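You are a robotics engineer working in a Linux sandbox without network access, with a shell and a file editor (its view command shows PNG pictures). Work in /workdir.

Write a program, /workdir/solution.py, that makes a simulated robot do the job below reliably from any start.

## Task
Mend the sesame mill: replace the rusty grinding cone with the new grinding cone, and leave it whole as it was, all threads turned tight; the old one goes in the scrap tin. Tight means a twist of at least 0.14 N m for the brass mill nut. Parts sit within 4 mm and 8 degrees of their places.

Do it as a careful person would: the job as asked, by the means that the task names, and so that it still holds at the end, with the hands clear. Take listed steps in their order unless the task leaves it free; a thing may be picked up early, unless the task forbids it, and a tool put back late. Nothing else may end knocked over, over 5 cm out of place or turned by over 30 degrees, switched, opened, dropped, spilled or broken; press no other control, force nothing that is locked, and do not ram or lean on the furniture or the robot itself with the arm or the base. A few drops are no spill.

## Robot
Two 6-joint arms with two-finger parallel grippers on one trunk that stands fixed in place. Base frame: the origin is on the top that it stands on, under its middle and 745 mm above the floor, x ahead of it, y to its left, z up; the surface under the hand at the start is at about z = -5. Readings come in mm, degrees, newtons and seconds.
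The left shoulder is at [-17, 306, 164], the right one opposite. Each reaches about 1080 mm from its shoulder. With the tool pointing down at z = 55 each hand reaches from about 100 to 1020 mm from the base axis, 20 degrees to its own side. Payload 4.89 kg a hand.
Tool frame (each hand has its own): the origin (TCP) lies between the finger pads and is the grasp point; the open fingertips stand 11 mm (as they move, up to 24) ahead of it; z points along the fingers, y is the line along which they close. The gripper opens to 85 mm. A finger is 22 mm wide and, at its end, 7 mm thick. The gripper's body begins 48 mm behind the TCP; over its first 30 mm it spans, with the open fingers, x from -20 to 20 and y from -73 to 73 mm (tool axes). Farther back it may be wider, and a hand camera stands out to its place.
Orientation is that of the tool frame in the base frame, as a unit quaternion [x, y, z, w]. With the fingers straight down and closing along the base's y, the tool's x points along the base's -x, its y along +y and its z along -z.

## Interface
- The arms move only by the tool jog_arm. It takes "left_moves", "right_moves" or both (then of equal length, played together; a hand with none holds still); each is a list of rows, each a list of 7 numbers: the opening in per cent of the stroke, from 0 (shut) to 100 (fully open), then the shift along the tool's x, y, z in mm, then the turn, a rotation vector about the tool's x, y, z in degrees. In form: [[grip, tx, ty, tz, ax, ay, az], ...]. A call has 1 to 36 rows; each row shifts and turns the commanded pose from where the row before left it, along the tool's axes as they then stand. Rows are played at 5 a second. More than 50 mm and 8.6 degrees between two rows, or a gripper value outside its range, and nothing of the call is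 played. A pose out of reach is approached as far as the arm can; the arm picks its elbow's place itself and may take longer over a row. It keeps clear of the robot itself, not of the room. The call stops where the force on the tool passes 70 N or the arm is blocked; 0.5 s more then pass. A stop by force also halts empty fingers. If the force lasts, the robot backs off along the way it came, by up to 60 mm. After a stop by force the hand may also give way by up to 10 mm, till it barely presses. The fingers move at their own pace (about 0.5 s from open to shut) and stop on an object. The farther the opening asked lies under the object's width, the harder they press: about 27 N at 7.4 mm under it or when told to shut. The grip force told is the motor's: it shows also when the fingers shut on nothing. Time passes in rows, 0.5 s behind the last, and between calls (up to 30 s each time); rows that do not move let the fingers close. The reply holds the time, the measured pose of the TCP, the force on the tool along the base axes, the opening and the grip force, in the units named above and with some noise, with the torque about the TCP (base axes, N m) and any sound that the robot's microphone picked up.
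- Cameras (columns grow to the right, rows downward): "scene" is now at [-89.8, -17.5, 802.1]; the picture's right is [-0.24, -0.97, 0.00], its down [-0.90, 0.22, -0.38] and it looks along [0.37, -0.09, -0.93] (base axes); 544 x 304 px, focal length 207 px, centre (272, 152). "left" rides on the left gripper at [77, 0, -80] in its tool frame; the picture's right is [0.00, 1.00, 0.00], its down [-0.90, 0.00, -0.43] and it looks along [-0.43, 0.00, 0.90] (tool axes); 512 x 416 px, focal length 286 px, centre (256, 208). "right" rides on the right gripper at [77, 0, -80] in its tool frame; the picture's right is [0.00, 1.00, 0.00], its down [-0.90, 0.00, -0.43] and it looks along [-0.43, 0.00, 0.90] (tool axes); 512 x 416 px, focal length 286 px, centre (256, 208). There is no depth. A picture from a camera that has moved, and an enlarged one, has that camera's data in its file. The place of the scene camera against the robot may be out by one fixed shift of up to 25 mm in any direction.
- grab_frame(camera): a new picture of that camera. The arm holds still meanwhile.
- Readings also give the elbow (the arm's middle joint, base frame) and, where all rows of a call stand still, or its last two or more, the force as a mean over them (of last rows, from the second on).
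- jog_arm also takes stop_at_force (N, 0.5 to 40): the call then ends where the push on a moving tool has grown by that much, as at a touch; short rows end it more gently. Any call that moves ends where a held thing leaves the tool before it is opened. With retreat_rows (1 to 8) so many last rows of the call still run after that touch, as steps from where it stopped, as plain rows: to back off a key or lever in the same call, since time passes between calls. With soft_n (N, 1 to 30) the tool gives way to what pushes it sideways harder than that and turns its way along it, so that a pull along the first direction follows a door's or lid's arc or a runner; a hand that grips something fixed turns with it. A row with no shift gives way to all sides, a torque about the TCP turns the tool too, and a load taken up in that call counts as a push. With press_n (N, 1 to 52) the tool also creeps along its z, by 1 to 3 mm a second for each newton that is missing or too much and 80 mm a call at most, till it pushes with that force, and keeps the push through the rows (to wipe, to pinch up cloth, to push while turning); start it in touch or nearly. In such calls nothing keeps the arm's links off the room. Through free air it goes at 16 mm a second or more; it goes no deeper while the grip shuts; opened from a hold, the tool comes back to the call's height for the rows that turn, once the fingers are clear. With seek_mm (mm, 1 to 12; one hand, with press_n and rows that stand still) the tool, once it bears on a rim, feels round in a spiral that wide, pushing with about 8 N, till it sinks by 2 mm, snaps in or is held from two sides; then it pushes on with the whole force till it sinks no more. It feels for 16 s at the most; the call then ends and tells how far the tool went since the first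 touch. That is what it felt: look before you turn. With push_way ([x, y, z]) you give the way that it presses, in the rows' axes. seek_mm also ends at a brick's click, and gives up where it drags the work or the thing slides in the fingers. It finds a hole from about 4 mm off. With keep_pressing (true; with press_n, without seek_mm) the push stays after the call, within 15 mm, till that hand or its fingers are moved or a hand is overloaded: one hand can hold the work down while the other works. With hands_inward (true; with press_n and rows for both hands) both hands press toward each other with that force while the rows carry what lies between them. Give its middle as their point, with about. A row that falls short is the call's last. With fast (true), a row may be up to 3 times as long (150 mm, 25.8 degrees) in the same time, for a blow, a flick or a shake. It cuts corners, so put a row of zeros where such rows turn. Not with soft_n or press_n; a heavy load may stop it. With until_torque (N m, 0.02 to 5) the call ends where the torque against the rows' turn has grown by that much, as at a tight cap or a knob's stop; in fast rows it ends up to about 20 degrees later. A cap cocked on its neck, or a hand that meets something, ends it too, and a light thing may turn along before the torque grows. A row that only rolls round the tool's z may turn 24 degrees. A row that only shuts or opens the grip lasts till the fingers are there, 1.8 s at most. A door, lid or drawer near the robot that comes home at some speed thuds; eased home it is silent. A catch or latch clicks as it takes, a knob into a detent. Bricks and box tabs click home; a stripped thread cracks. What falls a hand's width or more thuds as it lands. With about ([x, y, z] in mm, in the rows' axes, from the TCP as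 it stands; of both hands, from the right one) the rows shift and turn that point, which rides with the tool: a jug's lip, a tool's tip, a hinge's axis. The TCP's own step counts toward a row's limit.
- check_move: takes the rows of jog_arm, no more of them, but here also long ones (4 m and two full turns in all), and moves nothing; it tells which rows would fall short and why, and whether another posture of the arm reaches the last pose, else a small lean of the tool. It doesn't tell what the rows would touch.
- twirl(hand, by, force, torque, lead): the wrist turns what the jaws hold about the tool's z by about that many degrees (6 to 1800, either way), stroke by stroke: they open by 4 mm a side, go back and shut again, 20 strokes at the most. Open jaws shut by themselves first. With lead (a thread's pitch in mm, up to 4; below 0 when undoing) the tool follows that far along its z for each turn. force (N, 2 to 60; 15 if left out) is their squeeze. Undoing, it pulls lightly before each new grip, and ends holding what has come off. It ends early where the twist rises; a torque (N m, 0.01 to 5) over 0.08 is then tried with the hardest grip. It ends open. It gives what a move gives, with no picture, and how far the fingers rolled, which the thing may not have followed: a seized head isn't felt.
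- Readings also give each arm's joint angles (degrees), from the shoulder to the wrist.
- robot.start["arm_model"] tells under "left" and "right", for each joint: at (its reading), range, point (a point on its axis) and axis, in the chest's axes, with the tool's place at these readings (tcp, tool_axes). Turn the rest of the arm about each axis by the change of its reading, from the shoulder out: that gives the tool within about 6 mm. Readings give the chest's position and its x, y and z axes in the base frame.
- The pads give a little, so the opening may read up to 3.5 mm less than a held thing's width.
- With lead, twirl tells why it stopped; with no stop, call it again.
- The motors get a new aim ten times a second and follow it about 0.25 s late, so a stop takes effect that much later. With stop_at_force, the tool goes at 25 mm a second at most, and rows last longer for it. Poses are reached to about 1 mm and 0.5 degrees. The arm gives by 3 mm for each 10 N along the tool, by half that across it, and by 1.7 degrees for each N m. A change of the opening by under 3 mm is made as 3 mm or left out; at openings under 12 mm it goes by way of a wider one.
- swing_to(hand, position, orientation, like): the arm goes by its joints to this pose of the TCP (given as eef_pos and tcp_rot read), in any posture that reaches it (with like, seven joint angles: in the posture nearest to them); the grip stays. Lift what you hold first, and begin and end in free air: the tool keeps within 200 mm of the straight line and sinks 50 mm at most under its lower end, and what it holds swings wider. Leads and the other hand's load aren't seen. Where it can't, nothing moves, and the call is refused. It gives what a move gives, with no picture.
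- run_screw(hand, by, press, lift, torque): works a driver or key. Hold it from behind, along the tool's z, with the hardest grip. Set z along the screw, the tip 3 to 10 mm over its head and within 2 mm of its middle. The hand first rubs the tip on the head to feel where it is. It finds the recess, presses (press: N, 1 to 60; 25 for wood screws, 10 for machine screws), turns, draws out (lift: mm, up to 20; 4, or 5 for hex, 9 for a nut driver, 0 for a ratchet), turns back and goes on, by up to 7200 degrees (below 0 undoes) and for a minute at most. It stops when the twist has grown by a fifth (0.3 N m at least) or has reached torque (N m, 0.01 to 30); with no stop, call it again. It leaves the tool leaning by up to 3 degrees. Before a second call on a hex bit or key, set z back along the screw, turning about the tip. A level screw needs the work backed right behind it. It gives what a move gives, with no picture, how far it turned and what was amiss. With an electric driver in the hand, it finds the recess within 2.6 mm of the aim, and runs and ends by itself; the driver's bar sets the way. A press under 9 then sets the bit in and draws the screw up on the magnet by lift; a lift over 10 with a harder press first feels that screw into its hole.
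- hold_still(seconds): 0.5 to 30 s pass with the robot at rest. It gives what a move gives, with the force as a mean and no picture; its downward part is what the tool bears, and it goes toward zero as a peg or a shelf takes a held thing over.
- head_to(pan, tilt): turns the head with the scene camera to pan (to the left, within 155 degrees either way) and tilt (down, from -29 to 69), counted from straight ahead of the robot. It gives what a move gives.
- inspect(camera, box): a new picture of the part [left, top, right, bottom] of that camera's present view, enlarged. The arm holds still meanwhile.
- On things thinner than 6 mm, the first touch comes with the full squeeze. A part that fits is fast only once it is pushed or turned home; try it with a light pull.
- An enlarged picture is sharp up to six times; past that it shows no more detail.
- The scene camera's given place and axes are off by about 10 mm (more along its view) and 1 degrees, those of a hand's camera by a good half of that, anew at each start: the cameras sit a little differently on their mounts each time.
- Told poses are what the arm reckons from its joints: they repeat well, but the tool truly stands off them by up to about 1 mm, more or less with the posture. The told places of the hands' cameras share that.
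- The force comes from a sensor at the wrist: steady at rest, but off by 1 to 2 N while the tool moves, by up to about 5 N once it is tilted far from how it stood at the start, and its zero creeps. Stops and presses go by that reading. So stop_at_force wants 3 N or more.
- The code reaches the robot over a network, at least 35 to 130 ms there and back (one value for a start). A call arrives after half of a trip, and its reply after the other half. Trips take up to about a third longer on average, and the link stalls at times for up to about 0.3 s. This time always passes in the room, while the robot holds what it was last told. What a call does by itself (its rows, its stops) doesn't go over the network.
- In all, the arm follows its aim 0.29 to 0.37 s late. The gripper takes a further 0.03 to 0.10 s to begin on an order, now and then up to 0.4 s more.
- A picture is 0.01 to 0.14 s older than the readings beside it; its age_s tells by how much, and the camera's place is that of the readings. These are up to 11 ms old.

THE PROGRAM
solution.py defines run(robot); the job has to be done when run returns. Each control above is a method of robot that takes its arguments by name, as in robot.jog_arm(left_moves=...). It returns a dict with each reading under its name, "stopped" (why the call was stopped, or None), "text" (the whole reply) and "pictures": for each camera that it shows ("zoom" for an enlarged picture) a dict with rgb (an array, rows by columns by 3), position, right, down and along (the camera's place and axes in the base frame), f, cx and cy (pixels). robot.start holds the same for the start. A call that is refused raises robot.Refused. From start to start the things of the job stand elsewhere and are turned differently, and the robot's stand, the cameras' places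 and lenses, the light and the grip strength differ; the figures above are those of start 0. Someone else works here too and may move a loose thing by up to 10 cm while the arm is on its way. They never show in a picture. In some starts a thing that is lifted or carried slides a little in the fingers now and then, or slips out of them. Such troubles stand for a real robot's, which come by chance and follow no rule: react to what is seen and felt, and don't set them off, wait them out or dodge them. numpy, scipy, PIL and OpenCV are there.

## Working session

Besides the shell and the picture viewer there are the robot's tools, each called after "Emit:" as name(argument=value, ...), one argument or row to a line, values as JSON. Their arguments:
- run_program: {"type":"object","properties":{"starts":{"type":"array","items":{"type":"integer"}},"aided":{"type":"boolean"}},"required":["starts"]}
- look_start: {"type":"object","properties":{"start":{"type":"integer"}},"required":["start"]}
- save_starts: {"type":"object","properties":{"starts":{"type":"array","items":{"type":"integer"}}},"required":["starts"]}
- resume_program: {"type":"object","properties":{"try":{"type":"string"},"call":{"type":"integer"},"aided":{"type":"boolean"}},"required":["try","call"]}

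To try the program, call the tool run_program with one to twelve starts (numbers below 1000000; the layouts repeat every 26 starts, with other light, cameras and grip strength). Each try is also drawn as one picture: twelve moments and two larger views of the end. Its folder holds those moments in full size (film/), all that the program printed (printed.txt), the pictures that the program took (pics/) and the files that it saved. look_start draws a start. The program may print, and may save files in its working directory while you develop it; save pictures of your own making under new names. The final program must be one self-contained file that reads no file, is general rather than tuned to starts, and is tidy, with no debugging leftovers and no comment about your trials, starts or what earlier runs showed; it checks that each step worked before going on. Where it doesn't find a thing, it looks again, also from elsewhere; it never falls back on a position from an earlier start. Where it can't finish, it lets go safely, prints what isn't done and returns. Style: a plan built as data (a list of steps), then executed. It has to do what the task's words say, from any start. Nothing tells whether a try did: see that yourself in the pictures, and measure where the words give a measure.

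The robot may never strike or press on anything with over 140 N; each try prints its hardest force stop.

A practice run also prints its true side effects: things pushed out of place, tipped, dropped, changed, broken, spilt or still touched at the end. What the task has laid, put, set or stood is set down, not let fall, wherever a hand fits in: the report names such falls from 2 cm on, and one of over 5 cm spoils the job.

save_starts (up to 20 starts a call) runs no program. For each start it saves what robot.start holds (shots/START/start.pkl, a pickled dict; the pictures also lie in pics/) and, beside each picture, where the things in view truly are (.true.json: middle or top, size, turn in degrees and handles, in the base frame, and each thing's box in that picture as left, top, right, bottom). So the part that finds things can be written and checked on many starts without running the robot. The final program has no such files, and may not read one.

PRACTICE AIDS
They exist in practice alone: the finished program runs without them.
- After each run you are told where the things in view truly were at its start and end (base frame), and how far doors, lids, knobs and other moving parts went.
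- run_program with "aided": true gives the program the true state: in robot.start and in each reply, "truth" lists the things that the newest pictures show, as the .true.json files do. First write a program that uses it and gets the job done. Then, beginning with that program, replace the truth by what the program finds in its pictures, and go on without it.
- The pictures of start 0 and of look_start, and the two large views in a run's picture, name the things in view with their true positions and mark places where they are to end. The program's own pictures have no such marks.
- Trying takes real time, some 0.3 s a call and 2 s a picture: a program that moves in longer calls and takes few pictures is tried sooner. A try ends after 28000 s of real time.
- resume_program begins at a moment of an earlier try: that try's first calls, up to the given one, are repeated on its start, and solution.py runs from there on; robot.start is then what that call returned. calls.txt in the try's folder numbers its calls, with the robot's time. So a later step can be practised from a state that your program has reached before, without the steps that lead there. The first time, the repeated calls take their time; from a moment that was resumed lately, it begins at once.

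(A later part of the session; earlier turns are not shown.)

```bash
cd /workdir && wc -l src/*.py && ls runs | tail -5 && ls runs/047_start26 && diff -r src /tmp/src_045 | head -400
```

```text
   160 src/a_geom.py
   137 src/b_models.py
   288 src/c_view.py
   179 src/d_arm.py
   207 src/e_world.py
   169 src/f_move.py
   289 src/g_look.py
   707 src/h_steps.py
  2136 total
045_start269
045_start270
046_start26
047_start208
047_start26
calls.txt
chart.png
film
film.png
log.txt
pics
printed.txt
rec.pkl
solution.py
diff -r src/e_world.py /tmp/src_045/e_world.py
5a6
> GRID = np.stack(np.meshgrid(np.arange(-300, 800, CELL), np.arange(-850, 850, CELL), indexing='ij'), -1)
11a13,17
> def look_up(layer, points):
>     cells = np.clip(np.rint((points[..., :2] - GRID[0, 0]) / CELL), 0, np.array(layer.shape) - 1).astype(int)
>     return layer[cells[..., 0], cells[..., 1]]
> 
> 
19d24
<     Its grid covers the robot's surroundings and those of the spot that the head looks at.
23c28
<     def __init__(self, head):
---
>     def __init__(self):
25,28c30
<         gaze = apply(head, UP * (self.level - head[2, 3]) / min(head[2, 2], -0.4))[:2].round(-1)
<         bounds = zip(np.minimum(gaze - 400, (-300, -850)), np.maximum(gaze + 400, (800, 850)))
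<         self.grid = np.stack(np.meshgrid(*(np.arange(*ends, CELL) for ends in bounds), indexing='ij'), -1)
<         self.bare, self.room = np.zeros(self.grid.shape[:2], bool), np.full(self.grid.shape[:2], 500.0)
---
>         self.bare, self.room = np.zeros(GRID.shape[:2], bool), np.full(GRID.shape[:2], 500.0)
32,36c34
<         return np.dstack([self.grid, np.full(self.bare.shape, self.level)])
< 
<     def look_up(self, layer, points):
<         cells = np.clip(np.rint((points[..., :2] - self.grid[0, 0]) / CELL), 0, np.array(layer.shape) - 1).astype(int)
<         return layer[cells[..., 0], cells[..., 1]]
---
>         return np.dstack([GRID, np.full(GRID.shape[:2], self.level)])
50c48
<         amid = beyond(ConvexHull(standing[:, :2]).equations, self.grid) < 0
---
>         amid = beyond(ConvexHull(standing[:, :2]).equations, GRID) < 0
53,54c51,52
<         self.outline = ConvexHull(self.grid[known]).equations
<         self.walls = ConvexHull(np.vstack([self.grid[known], free[:, :2]])).equations
---
>         self.outline = ConvexHull(GRID[known]).equations
>         self.walls = ConvexHull(np.vstack([GRID[known], free[:, :2]])).equations
69c67
<         within = ((spots[..., :2] > self.grid[0, 0]) & (spots[..., :2] < self.grid[-1, -1])).all(-1)
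---
>         within = ((spots[..., :2] > GRID[0, 0]) & (spots[..., :2] < GRID[-1, -1])).all(-1)
74c72
<         return np.maximum(self.look_up(self.room, points) + 0.3 * height, height - 280)
---
>         return np.maximum(look_up(self.room, points) + 0.3 * height, height - 280)
99d96
<     home is the spot where the mill stood, if it had to be fetched from there.
106c103
<         self.ground = Ground(self.head.pose)
---
>         self.ground = Ground()
110c107
<         self.held, self.hold, self.cramped, self.home = None, np.eye(4), [], None
---
>         self.held, self.hold, self.cramped = None, np.eye(4), []
diff -r src/f_move.py /tmp/src_045/f_move.py
6d5
< UPRIGHT_REACH = 770.0
152,156d150
< def far_off(arm, point):
<     """Tells whether the hand cannot get over a point, and has to lean out towards it."""
<     return norm((point - arm.shoulder)[:2]) > UPRIGHT_REACH
< 
< 
159,164c153,156
<     arm, over = bench.arm, np.r_[point[:2], OVERHEAD + 80 * bool(bench.held)]
<     choices = [[pose for spot in spots for pose in all_round(arm, spot)] for spots in ([over], over + ring(110, 0, 8))]
<     if far_off(arm, point):
<         choices.append([facing(arm, point, OVERHEAD, (-pitch, 0, 0)) for pitch in (30, 40, 50)])
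<     for poses in choices:
<         costs = rate(bench, arm, poses)
---
>     over = np.r_[point[:2], OVERHEAD + 80 * bool(bench.held)]
>     for spots in ([over], over + ring(110, 0, 8)):
>         poses = [pose for spot in spots for pose in all_round(bench.arm, spot)]
>         costs = rate(bench, bench.arm, poses)
diff -r src/g_look.py /tmp/src_045/g_look.py
223,224c223
<     pitch, farther = (-50, 50) if far_off(arm, rim) else (0, 0)
<     return [facing(arm, rim, distance + farther, apply(shift(pitch) @ turn(z=side), wrist)) for distance, wrist in LOOKOUTS]
---
>     return [facing(arm, rim, distance, apply(turn(z=side), wrist)) for distance, wrist in LOOKOUTS]
281c280
<     if sight is not None and apart(mill.pose, sight) < 0.07 * apart(mill.pose, bench.head.pose):
---
>     if sight is not None and apart(mill.pose, sight) < 60:
diff -r src/h_steps.py /tmp/src_045/h_steps.py
47c47
<             least = ground.look_up(room, spots[:, None] + np.outer(length, turn(z=yaw)[:3, 0])).min(1)
---
>             least = look_up(room, spots[:, None] + np.outer(length, turn(z=yaw)[:3, 0])).min(1)
62,64c62,63
<         ground = bench.ground
<         ground.update(bench.picture(bench.arm.camera))
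<         return goal if ground.look_up(ground.bare, apply(goal, 0.9 * part.kind.shape.points)).mean() > 0.9 else None
---
>         bench.ground.update(bench.picture(bench.arm.camera))
>         return goal if look_up(bench.ground.bare, apply(goal, 0.9 * part.kind.shape.points)).mean() > 0.9 else None
68c67
<         bench.ground.bare &= norm(bench.ground.grid - goal[:2, 3]) > 70
---
>         bench.ground.bare &= norm(GRID - goal[:2, 3]) > 70
558,628d556
< # ---------------------------------------------------------------- a mill that stands too far off
< 
< def unload(bench):
<     """Opens the fingers, but first lowers the hand for as long as the mill's weight hangs from it."""
<     arm = bench.arm
<     while arm.feel()[0][2] < -HEAVY / 2 and arm.aim[2, 3] > bench.ground.level + HOPPER_TOP:
<         arm.glide(shift(z=-3) @ arm.aim)
<     arm.grip(arm.width + 16)
< 
< 
< def mill_carry(bench, spots):
<     """The best way to take the mill by its nut to any of the spots: the stances at either end, down and lifted."""
<     arm, mill = bench.arm, bench.mill
<     whole = [thing for thing in bench.standing() if thing is mill or bench.on_mill(thing.pose)]
<     options, costs = [], []
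<     for pitch, spot in product(range(-60, -20, 5), spots):
<         tool = facing(arm, apply(bench.seat(bench.nut), 9 * UP), 18, (pitch, 0, 0))
<         start = arm.stance(shift(z=max(0, bench.seat(bench.nut)[2, 3] + 1.5
<                                        - apply(tool, (-11, 0, fingertip(NUT.width)))[2])) @ tool)
<         lift, move = np.r_[CLEAR * UP, 0, 0, 0], np.r_[spot[:2] - mill.pose[:2, 3], 0, 0, 0, 0]
<         corners = [start, start + lift, start + lift + move, start + move]
<         stances = stepped(corners[1:3], 3)
<         board = apply(inv(arm.postures(start[None])[0][0]) @ mill.pose, MILL.shape.points[::10])
<         swept = np.array([apply(pose, board) for pose in arm.postures(stances)[0]])
<         gaps, crowded = crowding(bench, arm, stances, bench.obstacles(arm, whole))
<         clear = min(gaps.min(), *(obstacle.distance(swept).min() for obstacle in (MAST, *bench.standing(whole)))) > 5
<         options.append(corners)
<         costs.append(rate_visits(bench, bench.nut, arm.postures(start[None])[0])[0] + crowded.max() if clear else np.inf)
<     return cheapest(options, costs, 'carry the mill')
< 
< 
< def carry_mill(bench, spots):
<     """Lifts the whole mill by its nut, just over what lies about, and stands it on one of the spots."""
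<     arm, mill = bench.arm, bench.mill
<     arm.opening = NUT.width + 20
<     for _ in range(2):
<         if not confirm(bench, mill, 25):
<             find(bench, mill)
<         corners = mill_carry(bench, spots)
<         tools = list(arm.postures(np.array(corners))[0])
<         travel(bench, tools[0] @ shift(z=-HOVER), tools)
<     stopped = arm.glide(tools[0], stop_at_force=GUARD)
<     if not stopped:
<         arm.grip(0)
<     if abs(arm.width - NUT.width) > 4:
<         raise Setback('the fingers did not close on the nut as they should')
<     arm.jog(list(arm.postures(stepped(corners, 3))[0]))
<     unload(bench)
<     bench.note(mill, tools[-1] @ inv(tools[0]) @ mill.pose)
<     arm.glide(arm.aim @ shift(z=-HOVER))
<     if not confirm(bench, mill, 25) or cdist(spots, [mill.pose[:3, 3]]).min() > 20:
<         raise Setback('the mill does not stand where it should')
< 
< 
< def fetch_mill(bench):
<     """Brings the mill to bare table within easy reach, unless the hand can get over it where it is."""
<     arm, mill, ground = bench.arm, bench.mill, bench.ground
<     if far_off(arm, mill.middle):
<         bench.home = mill.pose[:3, 3] if bench.home is None else bench.home
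<         gap = np.min([thing.distance(ground.points + 15 * UP) for thing in bench.standing(but=[mill])], axis=0)
<         room = np.minimum(signed_distance(~ground.bare) + 40, gap)
<         cost = abs(norm(ground.points - arm.shoulder) - 1.3 * EASY_REACH) + 6 * np.maximum(180 - room, 0)
<         spots = ground.points[::4, ::4][(room > 130)[::4, ::4] & (cost < cost.min() + 60)[::4, ::4]]
<         carry_mill(bench, spots[::len(spots) // 6 + 1])
< 
< 
< def return_mill(bench):
<     if bench.home is not None:
<         carry_mill(bench, [bench.home])
< 
< 
641c569,571
<         unload(bench)
---
>         while arm.feel()[0][2] < -HEAVY / 2 and arm.aim[2, 3] > bench.ground.level + HOPPER_TOP:
>             arm.glide(shift(z=-3) @ arm.aim)
>         arm.grip(arm.width + 16)
669d598
<     ('have the mill within reach', fetch_mill),
678d606
<     ('leave the mill where it stood', return_mill),
```

View /workdir/runs/047_start26/chart.png

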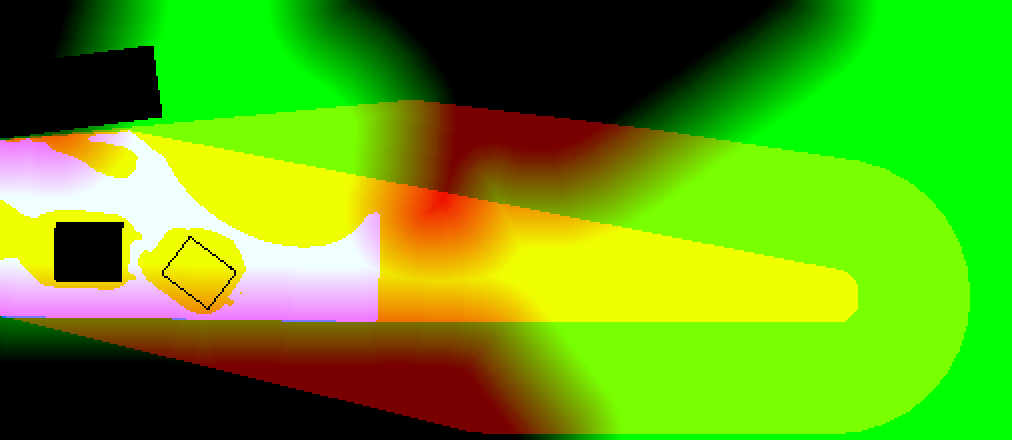

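View /workdir/runs/047_start26/film.png

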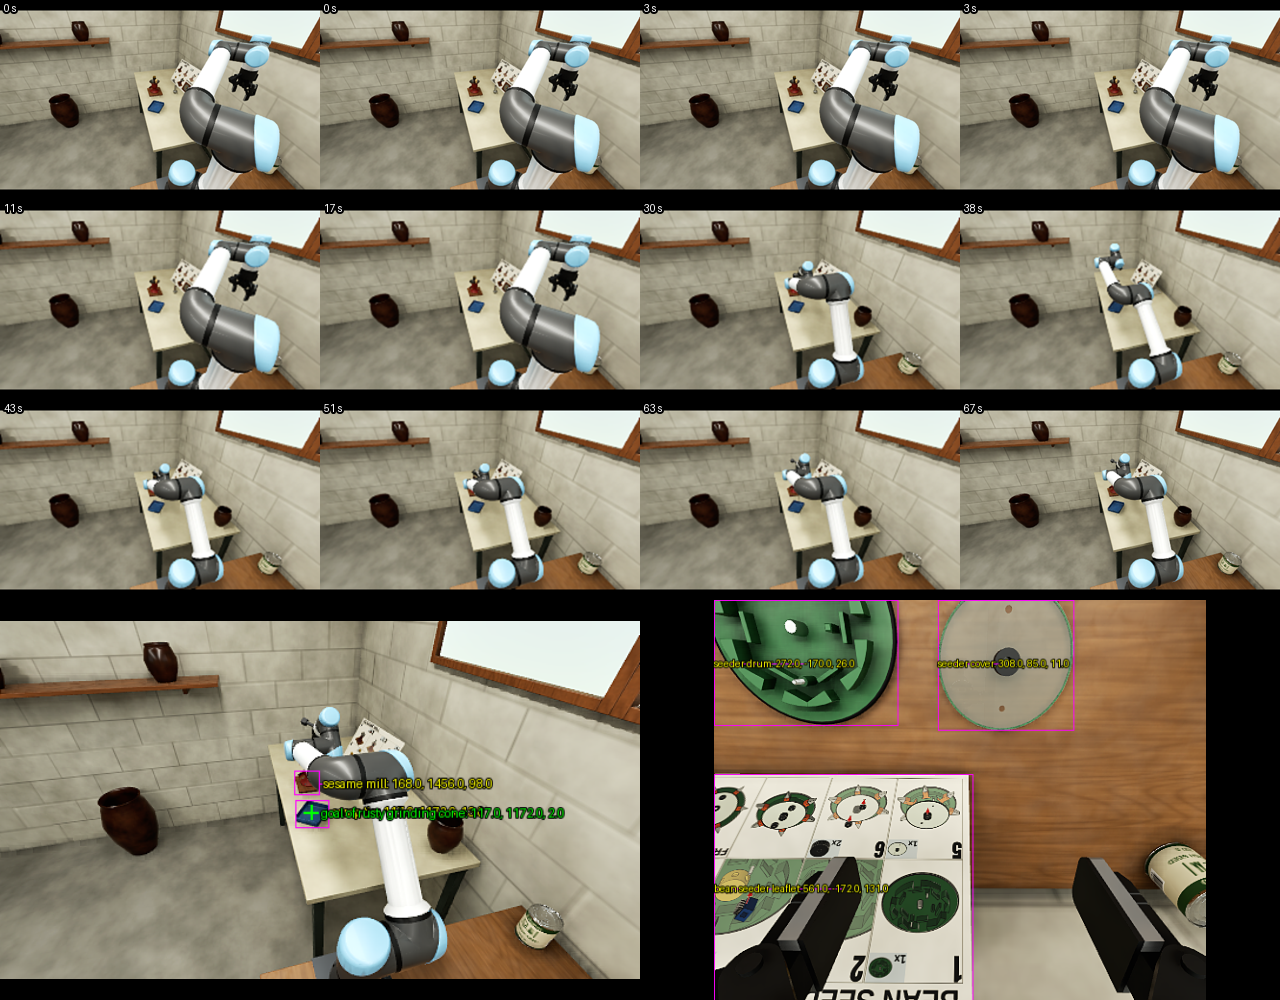

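```bash
cd /workdir && cat src/h_steps.py
```

```text
from g_look import *

# ---------------------------------------------------------------- where parts go

MOST_LEAN = 66.0


class Place:
    """Where a part may go: goals gives its poses there, recheck one anew from close by, and holds tells if it is there."""

    @staticmethod
    def entry(part):
        """How far the part slides on to something before it rests."""
        return 0.0

    @staticmethod
    def shun(bench, goal):
        """Notes that a goal has failed, if there are others."""


class Aside(Place):
    """Bare table near the mill."""

    name, most_slant, count, choice = 'on the table', 20, 6, 60

    @classmethod
    def goals(cls, bench, part):
        """Poses at spots well apart from each other, with room for the part to reach out along x; handiest first."""
        ground, arm = bench.ground, bench.arm
        edge = signed_distance(~ground.bare)
        gap = np.min([thing.distance(ground.points + 15 * UP) for thing in bench.standing(but=[part])], axis=0)
        room = np.where((edge > 20) & (gap > 30), np.minimum(edge + 20, gap), -np.inf)
        spots = ground.points[::3, ::3][room[::3, ::3] > 0]
        spots = spots[norm(spots - bench.mill.pose[:3, 3]) < 550]
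        if not len(spots):
            raise Setback(f'there is no room on the table for the {part.name}')
        cost = (norm(spots - bench.mill.pose[:3, 3]) + abs(norm(spots - arm.shoulder) - EASY_REACH) / 3
                + 2 * np.maximum(beyond(ground.outline, spots) + 180, 0)
                + sum(3 * np.maximum(330 - norm((spots - side.shoulder)[:, :2]), 0) for side in (arm, bench.idle)))
        for height in (25, 25 + HOVER):
            stances = np.c_[spots + (part.kind.waist + height) * UP, np.zeros((len(spots), 3))]
            gaps, costs = crowding(bench, arm, stances, bench.obstacles(arm, [part]), load=False)
            cost += 200 * costs + 1000 * (gaps < 0)
        options = []
        length = np.linspace(0, cls.extent(part.kind.shape) - 15, 5)
        for yaw in range(0, 360, 30):
            least = ground.look_up(room, spots[:, None] + np.outer(length, turn(z=yaw)[:3, 0])).min(1)
            totals = cost + 6 * np.maximum(100 - least, 0)
            for _ in range(cls.count):
                best = spots[totals.argmin()]
                options.append((totals.min(), shift(*best) @ turn(z=yaw)))
                totals[norm(spots - best) < 80] = np.inf
        options.sort(key=lambda option: option[0])
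        return [pose for total, pose in options if total <= options[0][0] + cls.choice]

    @staticmethod
    def extent(shape):
        return shape.corners[:, 0].max()

    @staticmethod
    def recheck(bench, part, goal):
        ground = bench.ground
        ground.update(bench.picture(bench.arm.camera))
        return goal if ground.look_up(ground.bare, apply(goal, 0.9 * part.kind.shape.points)).mean() > 0.9 else None

    @staticmethod
    def shun(bench, goal):
        bench.ground.bare &= norm(bench.ground.grid - goal[:2, 3]) > 70

    @staticmethod
    def holds(bench, part):
        return not bench.on_mill(part.pose) and tilt_of(part.pose) < 10


class Interim(Aside):
    """Bare table anywhere, for a part that is held aslant; it is laid down if it cannot be stood up that way."""

    most_slant, count, choice = 180, 24, 700

    @staticmethod
    def extent(shape):
        return shape.corners.max()


class InTin(Place):
    """The floor of the scrap tin."""

    name, most_slant = 'in the scrap tin', 50

    @staticmethod
    def goals(bench, part):
        return [bench.tin.pose @ shift(x, y, TIN_FLOOR) @ turn(z=yaw)
                for x, y, yaw in product((-12, 12), (-5, 5), range(0, 360, 30))]

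    @staticmethod
    def recheck(bench, part, goal):
        return follow_up(bench, bench.tin, goal)

    @staticmethod
    def holds(bench, part):
        return bench.in_tin(part.middle)


class OnMill(Place):
    """The part's seat on the spindle."""

    name, most_slant = 'on the mill', 12

    @staticmethod
    def goals(bench, part):
        seat = bench.seat(part) @ shift(z=NUT_TRAVEL if part is bench.nut else 0)
        return [seat @ turn(z=yaw) for yaw in range(0, 360, part.kind.symmetry)]

    @staticmethod
    def recheck(bench, part, goal):
        goal = follow_up(bench, bench.mill, goal)
        if goal is not None and part is bench.crank:
            arm, cone = bench.arm, bench.new_cone
            arm.glide(arm.aim @ shift(-30, 30, -10), rest=1)
            bench.note(cone, measure(bench, arm.camera, cone, [cone.pose @ turn(z=yaw) for yaw in cone.kind.yaws], 4)[0])
            square = inv(goal) @ cone.pose @ shift(z=100)
            goal = goal @ shift(*square[:2, 3]) @ turn(z=wrap(yaw_of(square), 90))
        return goal

    @staticmethod
    def entry(part):
        return part.kind.entry

    @staticmethod
    def holds(bench, part):
        offset = inv(bench.seat(part)) @ part.pose
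        return (norm(offset[:2, 3]) < 3 and -3 < offset[2, 3] < 3 + (NUT_TRAVEL if part is bench.nut else 0)
                and tilt_of(offset) < 7.5 and (part is not bench.crank or abs(yaw_of(offset)) < 4))


def follow_up(bench, thing, goal):
    """The goal as it has moved with the thing that it belongs to, or None if that has gone far."""
    before, station = thing.pose, bench.arm.aim
    if not confirm(bench, thing):
        find(bench, thing)
        if apart(before, thing.pose) < 20:
            travel(bench, station)
    return thing.pose @ inv(before) @ goal if apart(before, thing.pose) < 20 else None


# ---------------------------------------------------------------- handling

HOVER = 80.0
CLEAR = 45.0
GUARD = 10.0
EMPTY = 10.0
HEAVY = 15.0
NUDGE = 60.0
Bite = namedtuple('Bite', 'x z play cost')
BITES = [Bite(0, 12, 14, 0), Bite(0, 18, 7, 4), Bite(-8, 18, 7, 5), Bite(8, 18, 7, 5)]
Grasp = namedtuple('Grasp', 'tool width opening cost')


def keep_hold(bench):
    """Checks that the fingers still have the part: not nothing, nor the spindle with the mill hanging from it."""
    arm, part = bench.arm, bench.held
    part.pose = arm.pose @ bench.hold
    if arm.width < EMPTY or arm.reading('force')[2] < -HEAVY:
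        bench.held = None
        part.lose()
        raise Setback(f'the {part.name} has slipped out of the fingers')


def measure_hold(bench):
    """Looks how the part lies in the fingers, where it may have slid, swung or turned; tells whether it was seen."""
    keep_hold(bench)
    part, tool = bench.held, bench.arm.pose
    pivot = tool @ shift(z=16)
    swung = [pivot @ turn(y=swing) @ inv(pivot) @ part.pose for swing in (0, -4, 4, -8, 8, -14, 14, -20, 20)]
    spins = [0] if part is bench.crank else [0, -22.5, 22.5, 45]
    slid = [shift(z=-slide) @ pose @ turn(z=spin) for slide, pose, spin in product(range(0, 41, 5), swung[:3], spins)]
    best = None, SEEN
    for poses in (swung, slid):
        if best[1] < 0.55:
            view = bench.close_up(bench.arm.camera, part, poses[:3] if poses is swung else poses, 10)
            best = max(best, match(view, part.kind.shape, poses, 8, (5, 1, 5, 0.5, 5, 1), tool), key=lambda fit: fit[1])
    if best[0] is not None:
        bench.hold, part.pose = inv(bench.arm.pose) @ best[0], best[0]
    return best[0] is not None


def slant(grasp):
    """The angle between the tool and the axis of the part that it holds."""
    return 180 - tilt_of(grasp)


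def righted(kind, grasp):
    """How a part in this grasp is set down, lest the hand come too low: upright, lying along x, or overturned."""
    square = turn(z=np.degrees(np.arctan2(*grasp[:2, 1])))
    lying = [turn(y=tilt_of(kind.rests[1][0])) @ turn(z=yaw) @ square for yaw in (0, 180)]
    attitude = min(UPRIGHT, *lying, kind.rests[-1][0], key=lambda option: max(slant(option @ grasp), MOST_LEAN))
    return shift(z=-kind.lowest(attitude)) @ attitude


def grasps(kind, pose, bites=BITES):
    """Ways to take a part, as deep as what it lies on and is to rest on allows; tool is a pose in the part's frame.

    A bite tells where on the pads the part's waist is, and by how much the fingers open wider than that.
    """
    for bite, (rank, waist) in product(bites, enumerate(kind.waists)):
        opening, reach = waist.width + bite.play, fingertip(waist.width)
        tips, hand = oblong(11, waist.width / 2 + 7, reach), hand_balls(opening)
        swings = sorted({wrap(way * angle) for angle in waist.slants for way in (1, -1)}, key=abs)
        for swing, yaw in product(swings, waist.sides):
            tool = shift(waist.x, 0, waist.z) @ turn(z=yaw) @ turn(y=180 + swing) @ shift(-bite.x, 0, -bite.z)
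            if abs((pose @ tool)[2, 1]) > 0.38:
                continue
            rests = [shift(z=-kind.lowest(pose)) @ pose, righted(kind, tool)]
            for rest in rests:
                tool = shift(*rest[2, :3] * max(0, 2.5 - apply(rest @ tool, tips)[:, 2].min())) @ tool
            centres, (x, _, z) = apply(tool, hand[:, :3]), apply(inv(tool), (waist.x, 0, waist.z))
            gaps = np.minimum(apply(rests[1], centres)[:, 2], kind.distance(centres)) - hand[:, 3]
            if gaps.min() > -2 and abs(x) < 11 and z < reach - 2 and all(slant(rest @ tool) < MOST_LEAN for rest in rests):
                yield Grasp(tool, waist.width, opening, bite.cost + 3 * rank ** 2)


def first_stop(grasp, place):
    """A part that is held too much aslant is set on the table, to be taken anew."""
    return place if slant(grasp) <= place.most_slant else Interim


def rate_visits(bench, part, tools, start=None):
    """For each pose of the tool at a part, the cost of being there and of backing straight off."""
    return sum(rate(bench, bench.arm, [tool @ shift(z=-back) for tool in tools], [part], start) for back in (0, HOVER))


def rate_carry(bench, part, grasp, goals):
    """The cost of taking a part with this grasp, and of setting it down at the best of the goals."""
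    tool, rest = part.pose @ grasp, righted(part.kind, grasp)
    astride_spindle = bench.on_mill(part.pose) and tool[:2, 2] @ (apply(tool, 15 * UP) - bench.mill.middle)[:2] > 3
    cost = np.inf if astride_spindle else rate_visits(bench, part, [tool])[0]
    if cost < np.inf:
        cost += rate_visits(bench, part, [goal @ rest @ grasp for goal in goals], tool).min()
    leaning = (slant(grasp) > 1) + (slant(tool) / 45) ** 2 + (slant(rest @ grasp) / 55) ** 2
    cost += 10 * sum(apart(tool, balk) < 15 and abs(np.diag(inv(tool) @ balk)).min() > 0.975 for balk in part.balks)
    return cost + leaning + 10 * abs(tool[2, 1]) + tilt_of(rest) / 4


def choose_grasp(bench, part, place):
    """The grasp that leaves the hand most room, both where it takes the part and where it sets it down."""
    arm, kind = bench.arm, part.kind
    options, costs = list(grasps(kind, part.pose)), []
    goals = lru_cache(lambda stop: stop.goals(bench, part))
    detour = 1 + rate_visits(bench, part, all_round(arm, apply(goals(place)[0], (0, 0, kind.waist + 25)))).min()
    for grasp in options:
        arm.opening, stop = grasp.opening, first_stop(grasp.tool, place)
        cost = grasp.cost + (stop is not place) * min(detour, 50)
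        if cost < min(costs, default=np.inf):
            cost += rate_carry(bench, part, grasp.tool, goals(stop))
        costs.append(cost)
    return cheapest(options, costs, f'take the {part.name}')


def choose_goal(bench, part, stop, place):
    """The goal at a stop with most room for the hand, now and when it takes the part on to its place."""
    goals, rest = stop.goals(bench, part), righted(part.kind, inv(bench.hold))
    costs = rate_visits(bench, part, [goal @ rest @ inv(bench.hold) for goal in goals])
    if stop is Interim:
        later, ends = np.full(len(goals), 50), place.goals(bench, part)
        for grasp, *_ in grasps(part.kind, rest, BITES[:1]):
            after, straight = righted(part.kind, grasp), slant(grasp) < 1
            if straight or tilt_of(after) < tilt_of(rest) - 45:
                onward = rate_visits(bench, part, [goal @ after @ grasp for goal in (ends if straight else goals)])
                retaking = rate_visits(bench, part, [goal @ rest @ grasp for goal in goals])
                later = np.minimum(later, retaking + min(*onward, 25))
        costs += later + np.linspace(0, 5, len(goals))
    return cheapest(goals, costs, f'set the {part.name} down')


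def nudges(bench, part):
    """Ways to push one of a low part's waists, clear of all else: the fingertips' start and end, and the waist's end."""
    points, floor = apply(part.pose, part.kind.shape.points), bench.floor(part.middle)
    if points[:, 2].max() > floor + 60:
        return
    for (x, z), way in product({waist[:2] for waist in part.kind.waists}, ring(1, 0, 16)):
        waist = np.r_[apply(part.pose, (x, 0, z))[:2], floor + 9]
        swept, ahead = np.vstack([points + share * NUDGE * way for share in (0.3, 0.65, 1)]), waist + (NUDGE + 20) * way
        free = min(obstacle.distance(swept).min() for obstacle in (MAST, *bench.standing(but=[part]))) > -2
        if free and beyond(bench.ground.outline, ahead) < -40 and bench.in_tin(ahead) == bench.in_tin(waist):
            lane = (points - waist)[abs((points - waist) @ np.cross(UP, way)) < 15]
            behind = waist + (lane @ way).min() * way
            yield behind - 22 * way, behind + (NUDGE - 10) * way, waist + NUDGE * way


def nudge(bench, part):
    """Pushes a part that has fallen into a corner along the table with shut fingers, to where there is more room."""
    arm, options, costs = bench.arm, [], []
    arm.opening = 0.0
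    wrists = lathe(*product((20, 45), range(-135, 136, 45)), sides=8)
    for start, end, waist in nudges(bench, part):
        tools = [facing(arm, start, fingertip(0), wrist) for wrist in wrists]
        ends = [shift(*end - start) @ tool for tool in tools]
        hemmed_in = np.minimum(rate_visits(bench, part, all_round(arm, waist + 20 * UP)), 30).mean()
        options += zip(tools, ends)
        costs += list(rate_visits(bench, None, tools) + rate_visits(bench, part, ends) + hemmed_in)
    tool, end = cheapest(options, costs, f'take the {part.name}')
    travel(bench, tool @ shift(z=-HOVER), [tool, end])
    arm.jog([tool, end], stop_at_force=6)
    if apart(arm.pose, end) > NUDGE:
        arm.snags.append(arm.stance(tool))
    part.lose()
    arm.glide(arm.aim @ shift(z=-HOVER))


def reach_for(bench, part, place):
    """Finds a part, measures it from close by and brings the open fingers round it; gives the grasp."""
    arm, measured = bench.arm, False
    for _ in range(6):
        if part.pose is None:
            find(bench, part)
        try:
            grasp = choose_grasp(bench, part, place)
        except Cramped:
            if not bench.cramped:
                raise
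            nudge(bench, part)
            measured = False
            continue
        tool, arm.opening = part.pose @ grasp.tool, grasp.opening
        threaded = part is bench.nut and bench.on_spindle(part.pose)
        if threaded:
            tool = nut_grip(bench, arm.stance(arm.aim)[5])
< truncated lines 328-340 >
...ured = confirm(bench, part) and norm(part.middle - before) < 15
    raise Cramped(f'the {part.name} could not be measured')


def take(bench, part, place):
    arm = bench.arm
    grasp = reach_for(bench, part, place)
    mounted = bench.on_mill(part.pose)
    if part is bench.nut and bench.on_spindle(part.pose):
        unscrew(bench)
    bench.hold = inv(arm.pose) @ part.pose
    bench.hold[1, 3] = inv(grasp.tool)[1, 3]
    arm.grip(0)
    if not (EMPTY if bench.wedged(part) else grasp.width - 4) < arm.width < grasp.width + 2.5:
        part.balks.append(arm.aim)
        raise Setback(f'the fingers did not close on the {part.name} as they should')
    bench.held, part.balks = part, []
    if mounted and norm((part.pose - bench.mill.pose)[:2, 3]) > 10:
        arm.glide(arm.aim @ shift(z=-60), stop_at_force=6)
        keep_hold(bench)
    clear = bench.ground.level + CLEAR + mounted * SPINDLE_TOP
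    arm.glide(shift(z=clear - part.kind.lowest(part.pose)) @ arm.aim, 60)
    keep_hold(bench)


def lower(bench, tool, entry):
    """Lowers the held part towards the tool's pose, giving way to side forces; tells whether it bears on something."""
    arm = bench.arm
    if arm.glide(shift(z=entry + 4) @ tool, stop_at_force=GUARD):
        return True
    arm.settle(shift(z=entry + 4) @ tool, 0.3 if entry else 1.5)
    free = arm.feel()[0]
    heights = [*np.linspace(entry - 4, 3, int(entry / 25) + 2)] if entry > 10 else []
    for height in heights + [-1.5, *range(-3, -8 if entry else -20, -2)]:
        for _ in range(4):
            goal = shift(z=height) @ tool
            stopped = arm.glide(goal, 25 if apart(arm.aim, goal) > 12 else 8, stop_at_force=GUARD)
            push = arm.feel()[0] - free
            keep_hold(bench)
            if entry and norm(push[:2]) > max(2.5, push[2]):
                tool = shift(*0.15 * push[:2]) @ tool
            elif push[2] > 2:
                return True
            if not stopped:
                break
        else:
            return True
    return False


def let_go(bench):
    arm, part = bench.arm, bench.held
    part.pose = arm.pose @ bench.hold
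    arm.grip(arm.width + 16)
    bench.held = None
    arm.glide(arm.aim @ shift(z=-HOVER))


def put(bench, part, place):
    """Sets the held part in its place, or on the table if it cannot be seen how it lies in the fingers."""
    arm, stop = bench.arm, place
    for _ in range(8):
        stop = first_stop(bench.hold, stop if measure_hold(bench) else Aside)
        entry, rest = stop.entry(part), righted(part.kind, inv(bench.hold))
        goal = choose_goal(bench, part, stop, place)
        above = shift(z=CLEAR + (bench.ground.level + SPINDLE_TOP - goal[2, 3] if entry else 0))
        tool = goal @ rest @ inv(bench.hold)
        try:
            travel(bench, above @ tool, [tool, tool @ shift(z=-HOVER)])
        except Cramped:
            stop.shun(bench, goal)
            raise
        goal = stop.recheck(bench, part, goal) if measure_hold(bench) or issubclass(stop, Aside) else None
        if goal is None:
            continue
        planned, tool = tool, goal @ rest @ inv(bench.hold)
        if apart(planned @ shift(z=-HAND_LENGTH), tool @ shift(z=-HAND_LENGTH)) > 30:
            continue
        arm.glide(above @ tool)
        bears = lower(bench, tool, entry)
        if entry and abs((arm.pose - tool)[2, 3] - entry) < 3:
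            arm.jog([arm.aim] * 10, press_n=6, seek_mm=3)
        height = (arm.pose - tool)[2, 3]
        if height > 2.5 and measure_hold(bench):
            height = (part.pose - goal @ rest)[2, 3]
        if bears and abs(height) < (2.5 if entry else 40):
            if entry and part is bench.crank:
                hub = shift(*goal[:3, 3])
                arm.glide(hub @ turn(z=yaw_of(inv(goal) @ bench.mill.pose)) @ inv(hub) @ arm.aim, rest=1)
            return let_go(bench)
        stop.shun(bench, goal)
        arm.glide(above @ goal @ rest @ inv(bench.hold), 60)
    raise Setback(f'the {part.name} would not go {stop.name}')


def move_part(bench, name, place):
    part = bench.things[name]
    for _ in range(6):
        if bench.held is not part:
            take(bench, part, place)
        put(bench, part, place)
        if not confirm(bench, part):
            find(bench, part)
        if place.holds(bench, part):
            return
    raise Cramped(f'the {name} is not yet as it should be {place.name}')


def ensure(bench, name, place):
    """Looks whether a part is in its place, and brings it there if it is not."""
    part = bench.things[name]
    if bench.held is not part and (part.pose is None or not (hover(bench, part.middle) and confirm(bench, part, 25))):
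        find(bench, part)
    if bench.held is part or not place.holds(bench, part):
        move_part(bench, name, place)


# ---------------------------------------------------------------- the nut's thread

PITCH = 1.25
SWING = 155.0
TIGHT = 0.16
FIRM = 0.18


def nut_grip(bench, roll):
    return facing(bench.arm, bench.nut.pose[:3, 3] + 28.5 * UP, 0, (0, 0, roll))


def wind_back(bench, roll, squeeze):
    """Opens, turns the wrist to that roll and takes the nut again; gives force and torque as felt while open."""
    arm = bench.arm
    arm.grip(NUT.width + 11)
    arm.roll(roll - arm.stance(arm.aim)[5])
    arm.settle(nut_grip(bench, roll), 0.6)
    unloaded = arm.feel()
    arm.grip(squeeze)
    return unloaded


def nut_rise(bench):
    return (bench.nut.pose - bench.seat(bench.nut))[2, 3]


def note_rise(bench, rise):
    bench.nut.pose = bench.seat(bench.nut) @ shift(z=np.clip(rise, 0, NUT_TRAVEL))


def comes_off(arm, unloaded):
    for _ in range(2):
        arm.glide(shift(z=2) @ arm.aim, rest=3)
        if unloaded[2] - arm.reading('force')[2] > 2.5:
            return False
    return True


def unscrew(bench):
    """Turns the nut back, stroke by stroke, till a light pull lifts it."""
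    arm = bench.arm
    note_rise(bench, nut_rise(bench))
    for _ in range(12):
        force, _ = wind_back(bench, SWING, 0 if nut_rise(bench) < 1 else NUT.width - 4.5)
        hold = inv(arm.pose) @ bench.nut.pose
        if abs(arm.width - NUT.width) > 4 or arm.roll(-2 * SWING, lead=PITCH):
            raise Setback('the nut could not be turned')
        note_rise(bench, nut_rise(bench) + PITCH * SWING / 180)
        if comes_off(arm, force):
            bench.nut.pose = arm.pose @ hold
            return
    raise Setback('the nut does not come off its thread')


def move_nut(bench, place):
    """Moves the nut. Should it have fallen into the hopper, the crank is taken off to get at it."""
    nut, crank = bench.nut, bench.crank
    if nut.pose is None:
        find(bench, nut)
    if bench.held is not nut and bench.wedged(nut):
        ensure(bench, 'crank', Aside)
        nut.lose()
    if place is OnMill and (crank.pose is None or not OnMill.holds(bench, crank)):
        ensure(bench, 'nut', Aside)
        move_part(bench, 'crank', OnMill)
    move_part(bench, 'nut', place)


def snug(arm, unloaded):
    """Turns on in small steps till the twist, as a mean of three, is firm or the pads slide; gives the most reached."""
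    felt, most = [], 0.0
    while most < FIRM and len(felt) < 24 and sum(felt[-3:]) / 3 > most - 0.025 and arm.stance(arm.aim)[5] < SWING:
        arm.roll(2.5)
        felt.append(arm.feel()[1][2] - unloaded[2])
        most = max(most, sum(felt[-3:]) / 3)
    return most


def tighten(bench):
    """Runs the nut down, slowly near its seat, and turns it on till the wrist measures a tight twist."""
    arm, nut = bench.arm, bench.nut
    reach_for(bench, nut, OnMill)
    note_rise(bench, nut_rise(bench))
    twist = 0.0
    for _ in range(14):
        near = nut_rise(bench) < 2.0
        _, torque = wind_back(bench, -SWING, 0 if near else NUT.width - 4.5)
        stopped = arm.roll(2 * SWING - 15, 6 if near else 22, PITCH, until_torque=0.1)
        note_rise(bench, nut_rise(bench) - PITCH * (arm.stance(arm.pose)[5] + SWING) / 360)
        if stopped or arm.feel()[1][2] - torque[2] > 0.07:
            twist = snug(arm, torque)
        if twist >= TIGHT:
            break
    arm.grip(NUT.width + 16)
    arm.glide(shift(z=HOVER) @ arm.aim)
    if twist < TIGHT or not confirm(bench, nut) or apart(nut.pose, bench.seat(nut)) > 2.5:
        raise Setback('the nut is not tight on its seat')
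    print(f'The nut is tight: {twist:.2f} N m.')


# ---------------------------------------------------------------- a mill that stands too far off

def unload(bench):
    """Opens the fingers, but first lowers the hand for as long as the mill's weight hangs from it."""
    arm = bench.arm
    while arm.feel()[0][2] < -HEAVY / 2 and arm.aim[2, 3] > bench.ground.level + HOPPER_TOP:
        arm.glide(shift(z=-3) @ arm.aim)
    arm.grip(arm.width + 16)


def mill_carry(bench, spots):
    """The best way to take the mill by its nut to any of the spots: the stances at either end, down and lifted."""
    arm, mill = bench.arm, bench.mill
    whole = [thing for thing in bench.standing() if thing is mill or bench.on_mill(thing.pose)]
    options, costs = [], []
    for pitch, spot in product(range(-60, -20, 5), spots):
        tool = facing(arm, apply(bench.seat(bench.nut), 9 * UP), 18, (pitch, 0, 0))
        start = arm.stance(shift(z=max(0, bench.seat(bench.nut)[2, 3] + 1.5
                                       - apply(tool, (-11, 0, fingertip(NUT.width)))[2])) @ tool)
        lift, move = np.r_[CLEAR * UP, 0, 0, 0], np.r_[spot[:2] - mill.pose[:2, 3], 0, 0, 0, 0]
        corners = [start, start + lift, start + lift + move, start + move]
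        stances = stepped(corners[1:3], 3)
        board = apply(inv(arm.postures(start[None])[0][0]) @ mill.pose, MILL.shape.points[::10])
        swept = np.array([apply(pose, board) for pose in arm.postures(stances)[0]])
        gaps, crowded = crowding(bench, arm, stances, bench.obstacles(arm, whole))
        clear = min(gaps.min(), *(obstacle.distance(swept).min() for obstacle in (MAST, *bench.standing(whole)))) > 5
        options.append(corners)
        costs.append(rate_visits(bench, bench.nut, arm.postures(start[None])[0])[0] + crowded.max() if clear else np.inf)
    return cheapest(options, costs, 'carry the mill')


def carry_mill(bench, spots):
    """Lifts the whole mill by its nut, just over what lies about, and stands it on one of the spots."""
    arm, mill = bench.arm, bench.mill
    arm.opening = NUT.width + 20
    for _ in range(2):
        if not confirm(bench, mill, 25):
            find(bench, mill)
        corners = mill_carry(bench, spots)
        tools = list(arm.postures(np.array(corners))[0])
        travel(bench, tools[0] @ shift(z=-HOVER), tools)
    stopped = arm.glide(tools[0], stop_at_force=GUARD)
    if not stopped:
        arm.grip(0)
    if abs(arm.width - NUT.width) > 4:
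        raise Setback('the fingers did not close on the nut as they should')
    arm.jog(list(arm.postures(stepped(corners, 3))[0]))
    unload(bench)
    bench.note(mill, tools[-1] @ inv(tools[0]) @ mill.pose)
    arm.glide(arm.aim @ shift(z=-HOVER))
    if not confirm(bench, mill, 25) or cdist(spots, [mill.pose[:3, 3]]).min() > 20:
        raise Setback('the mill does not stand where it should')


def fetch_mill(bench):
    """Brings the mill to bare table within easy reach, unless the hand can get over it where it is."""
    arm, mill, ground = bench.arm, bench.mill, bench.ground
    if far_off(arm, mill.middle):
        bench.home = mill.pose[:3, 3] if bench.home is None else bench.home
        gap = np.min([thing.distance(ground.points + 15 * UP) for thing in bench.standing(but=[mill])], axis=0)
        room = np.minimum(signed_distance(~ground.bare) + 40, gap)
        cost = abs(norm(ground.points - arm.shoulder) - 1.3 * EASY_REACH) + 6 * np.maximum(180 - room, 0)
        spots = ground.points[::4, ::4][(room > 130)[::4, ::4] & (cost < cost.min() + 60)[::4, ::4]]
        carry_mill(bench, spots[::len(spots) // 6 + 1])


def return_mill(bench):
    if bench.home is not None:
        carry_mill(bench, [bench.home])


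# ---------------------------------------------------------------- the plan

def recover(bench):
    """After a setback: doubts parts that may have shifted, frees the fingers of what they do not carry, and backs away."""
    arm = bench.arm
    for part in bench.standing(but=[bench.mill]):
        if (part.balks or bench.on_mill(part.pose)) and not bench.on_spindle(part.pose):
            part.lose()
    if bench.held:
        with suppress(Setback):
            keep_hold(bench)
    if not bench.held and arm.opening < arm.width - 2:
        unload(bench)
    if bench.held and bench.on_mill(bench.held.pose):
        arm.glide(shift(z=2 * HOVER) @ arm.aim, stop_at_force=HEAVY)
    elif arm.aim[2, 3] < 260:
        arm.glide(shift(z=HOVER) @ arm.aim, 60)


def withdraw(bench):
    arm = bench.arm
    travel(bench, shift(z=max(380 - arm.aim[2, 3], 0)) @ arm.aim)


def give_up(bench):
    """Sets down what the hand holds: on bare table if there is a way, else gently on what is right under it."""
    arm, part = bench.arm, bench.held
    with suppress(Setback):
        recover(bench)
        if bench.held:
            put(bench, part, Aside)
    if bench.held:
        keep_hold(bench)
        arm.glide(shift(z=bench.ground.level - part.kind.lowest(part.pose)) @ arm.aim, 15, stop_at_force=4)
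        let_go(bench)


PLAN = [
    ('find the mill and the scrap tin', survey),
    ('measure the mill', take_bearings),
    ('have the mill within reach', fetch_mill),
    ('have the new cone standing ready', ensure, 'new cone', Aside),
    ('unscrew the nut and lay it aside', move_nut, Aside),
    ('lift off the crank and lay it aside', move_part, 'crank', Aside),
    ('put the rusty cone in the scrap tin', move_part, 'rusty cone', InTin),
    ('fit the new cone', move_part, 'new cone', OnMill),
    ('fit the crank', move_part, 'crank', OnMill),
    ('set the nut on the spindle', move_nut, OnMill),
    ('turn the nut tight', tighten),
    ('leave the mill where it stood', return_mill),
    ('see that the rusty cone is still in the scrap tin', ensure, 'rusty cone', InTin),
    ('take the hand away', withdraw),
]
ATTEMPTS = 10


def attempt(bench, action, *arguments):
    bench.cramped = []
    for failures in range(ATTEMPTS):
        try:
            if failures:
                recover(bench)
            pick_arm(bench)
            action(bench, *arguments)
            return True
        except Setback as setback:
            print(f'Setback: {setback}.')
            bench.cramped += [bench.arm] * isinstance(setback, Cramped)
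    return False


def run(robot):
    bench = Bench(robot)
    for number, (title, *step) in enumerate(PLAN):
        if not attempt(bench, *step):
            attempt(bench, give_up)
            print('Not done: ' + '; '.join(left[0] for left in PLAN[number:]) + '.')
            return
        print(f'Done: {title}.')
```

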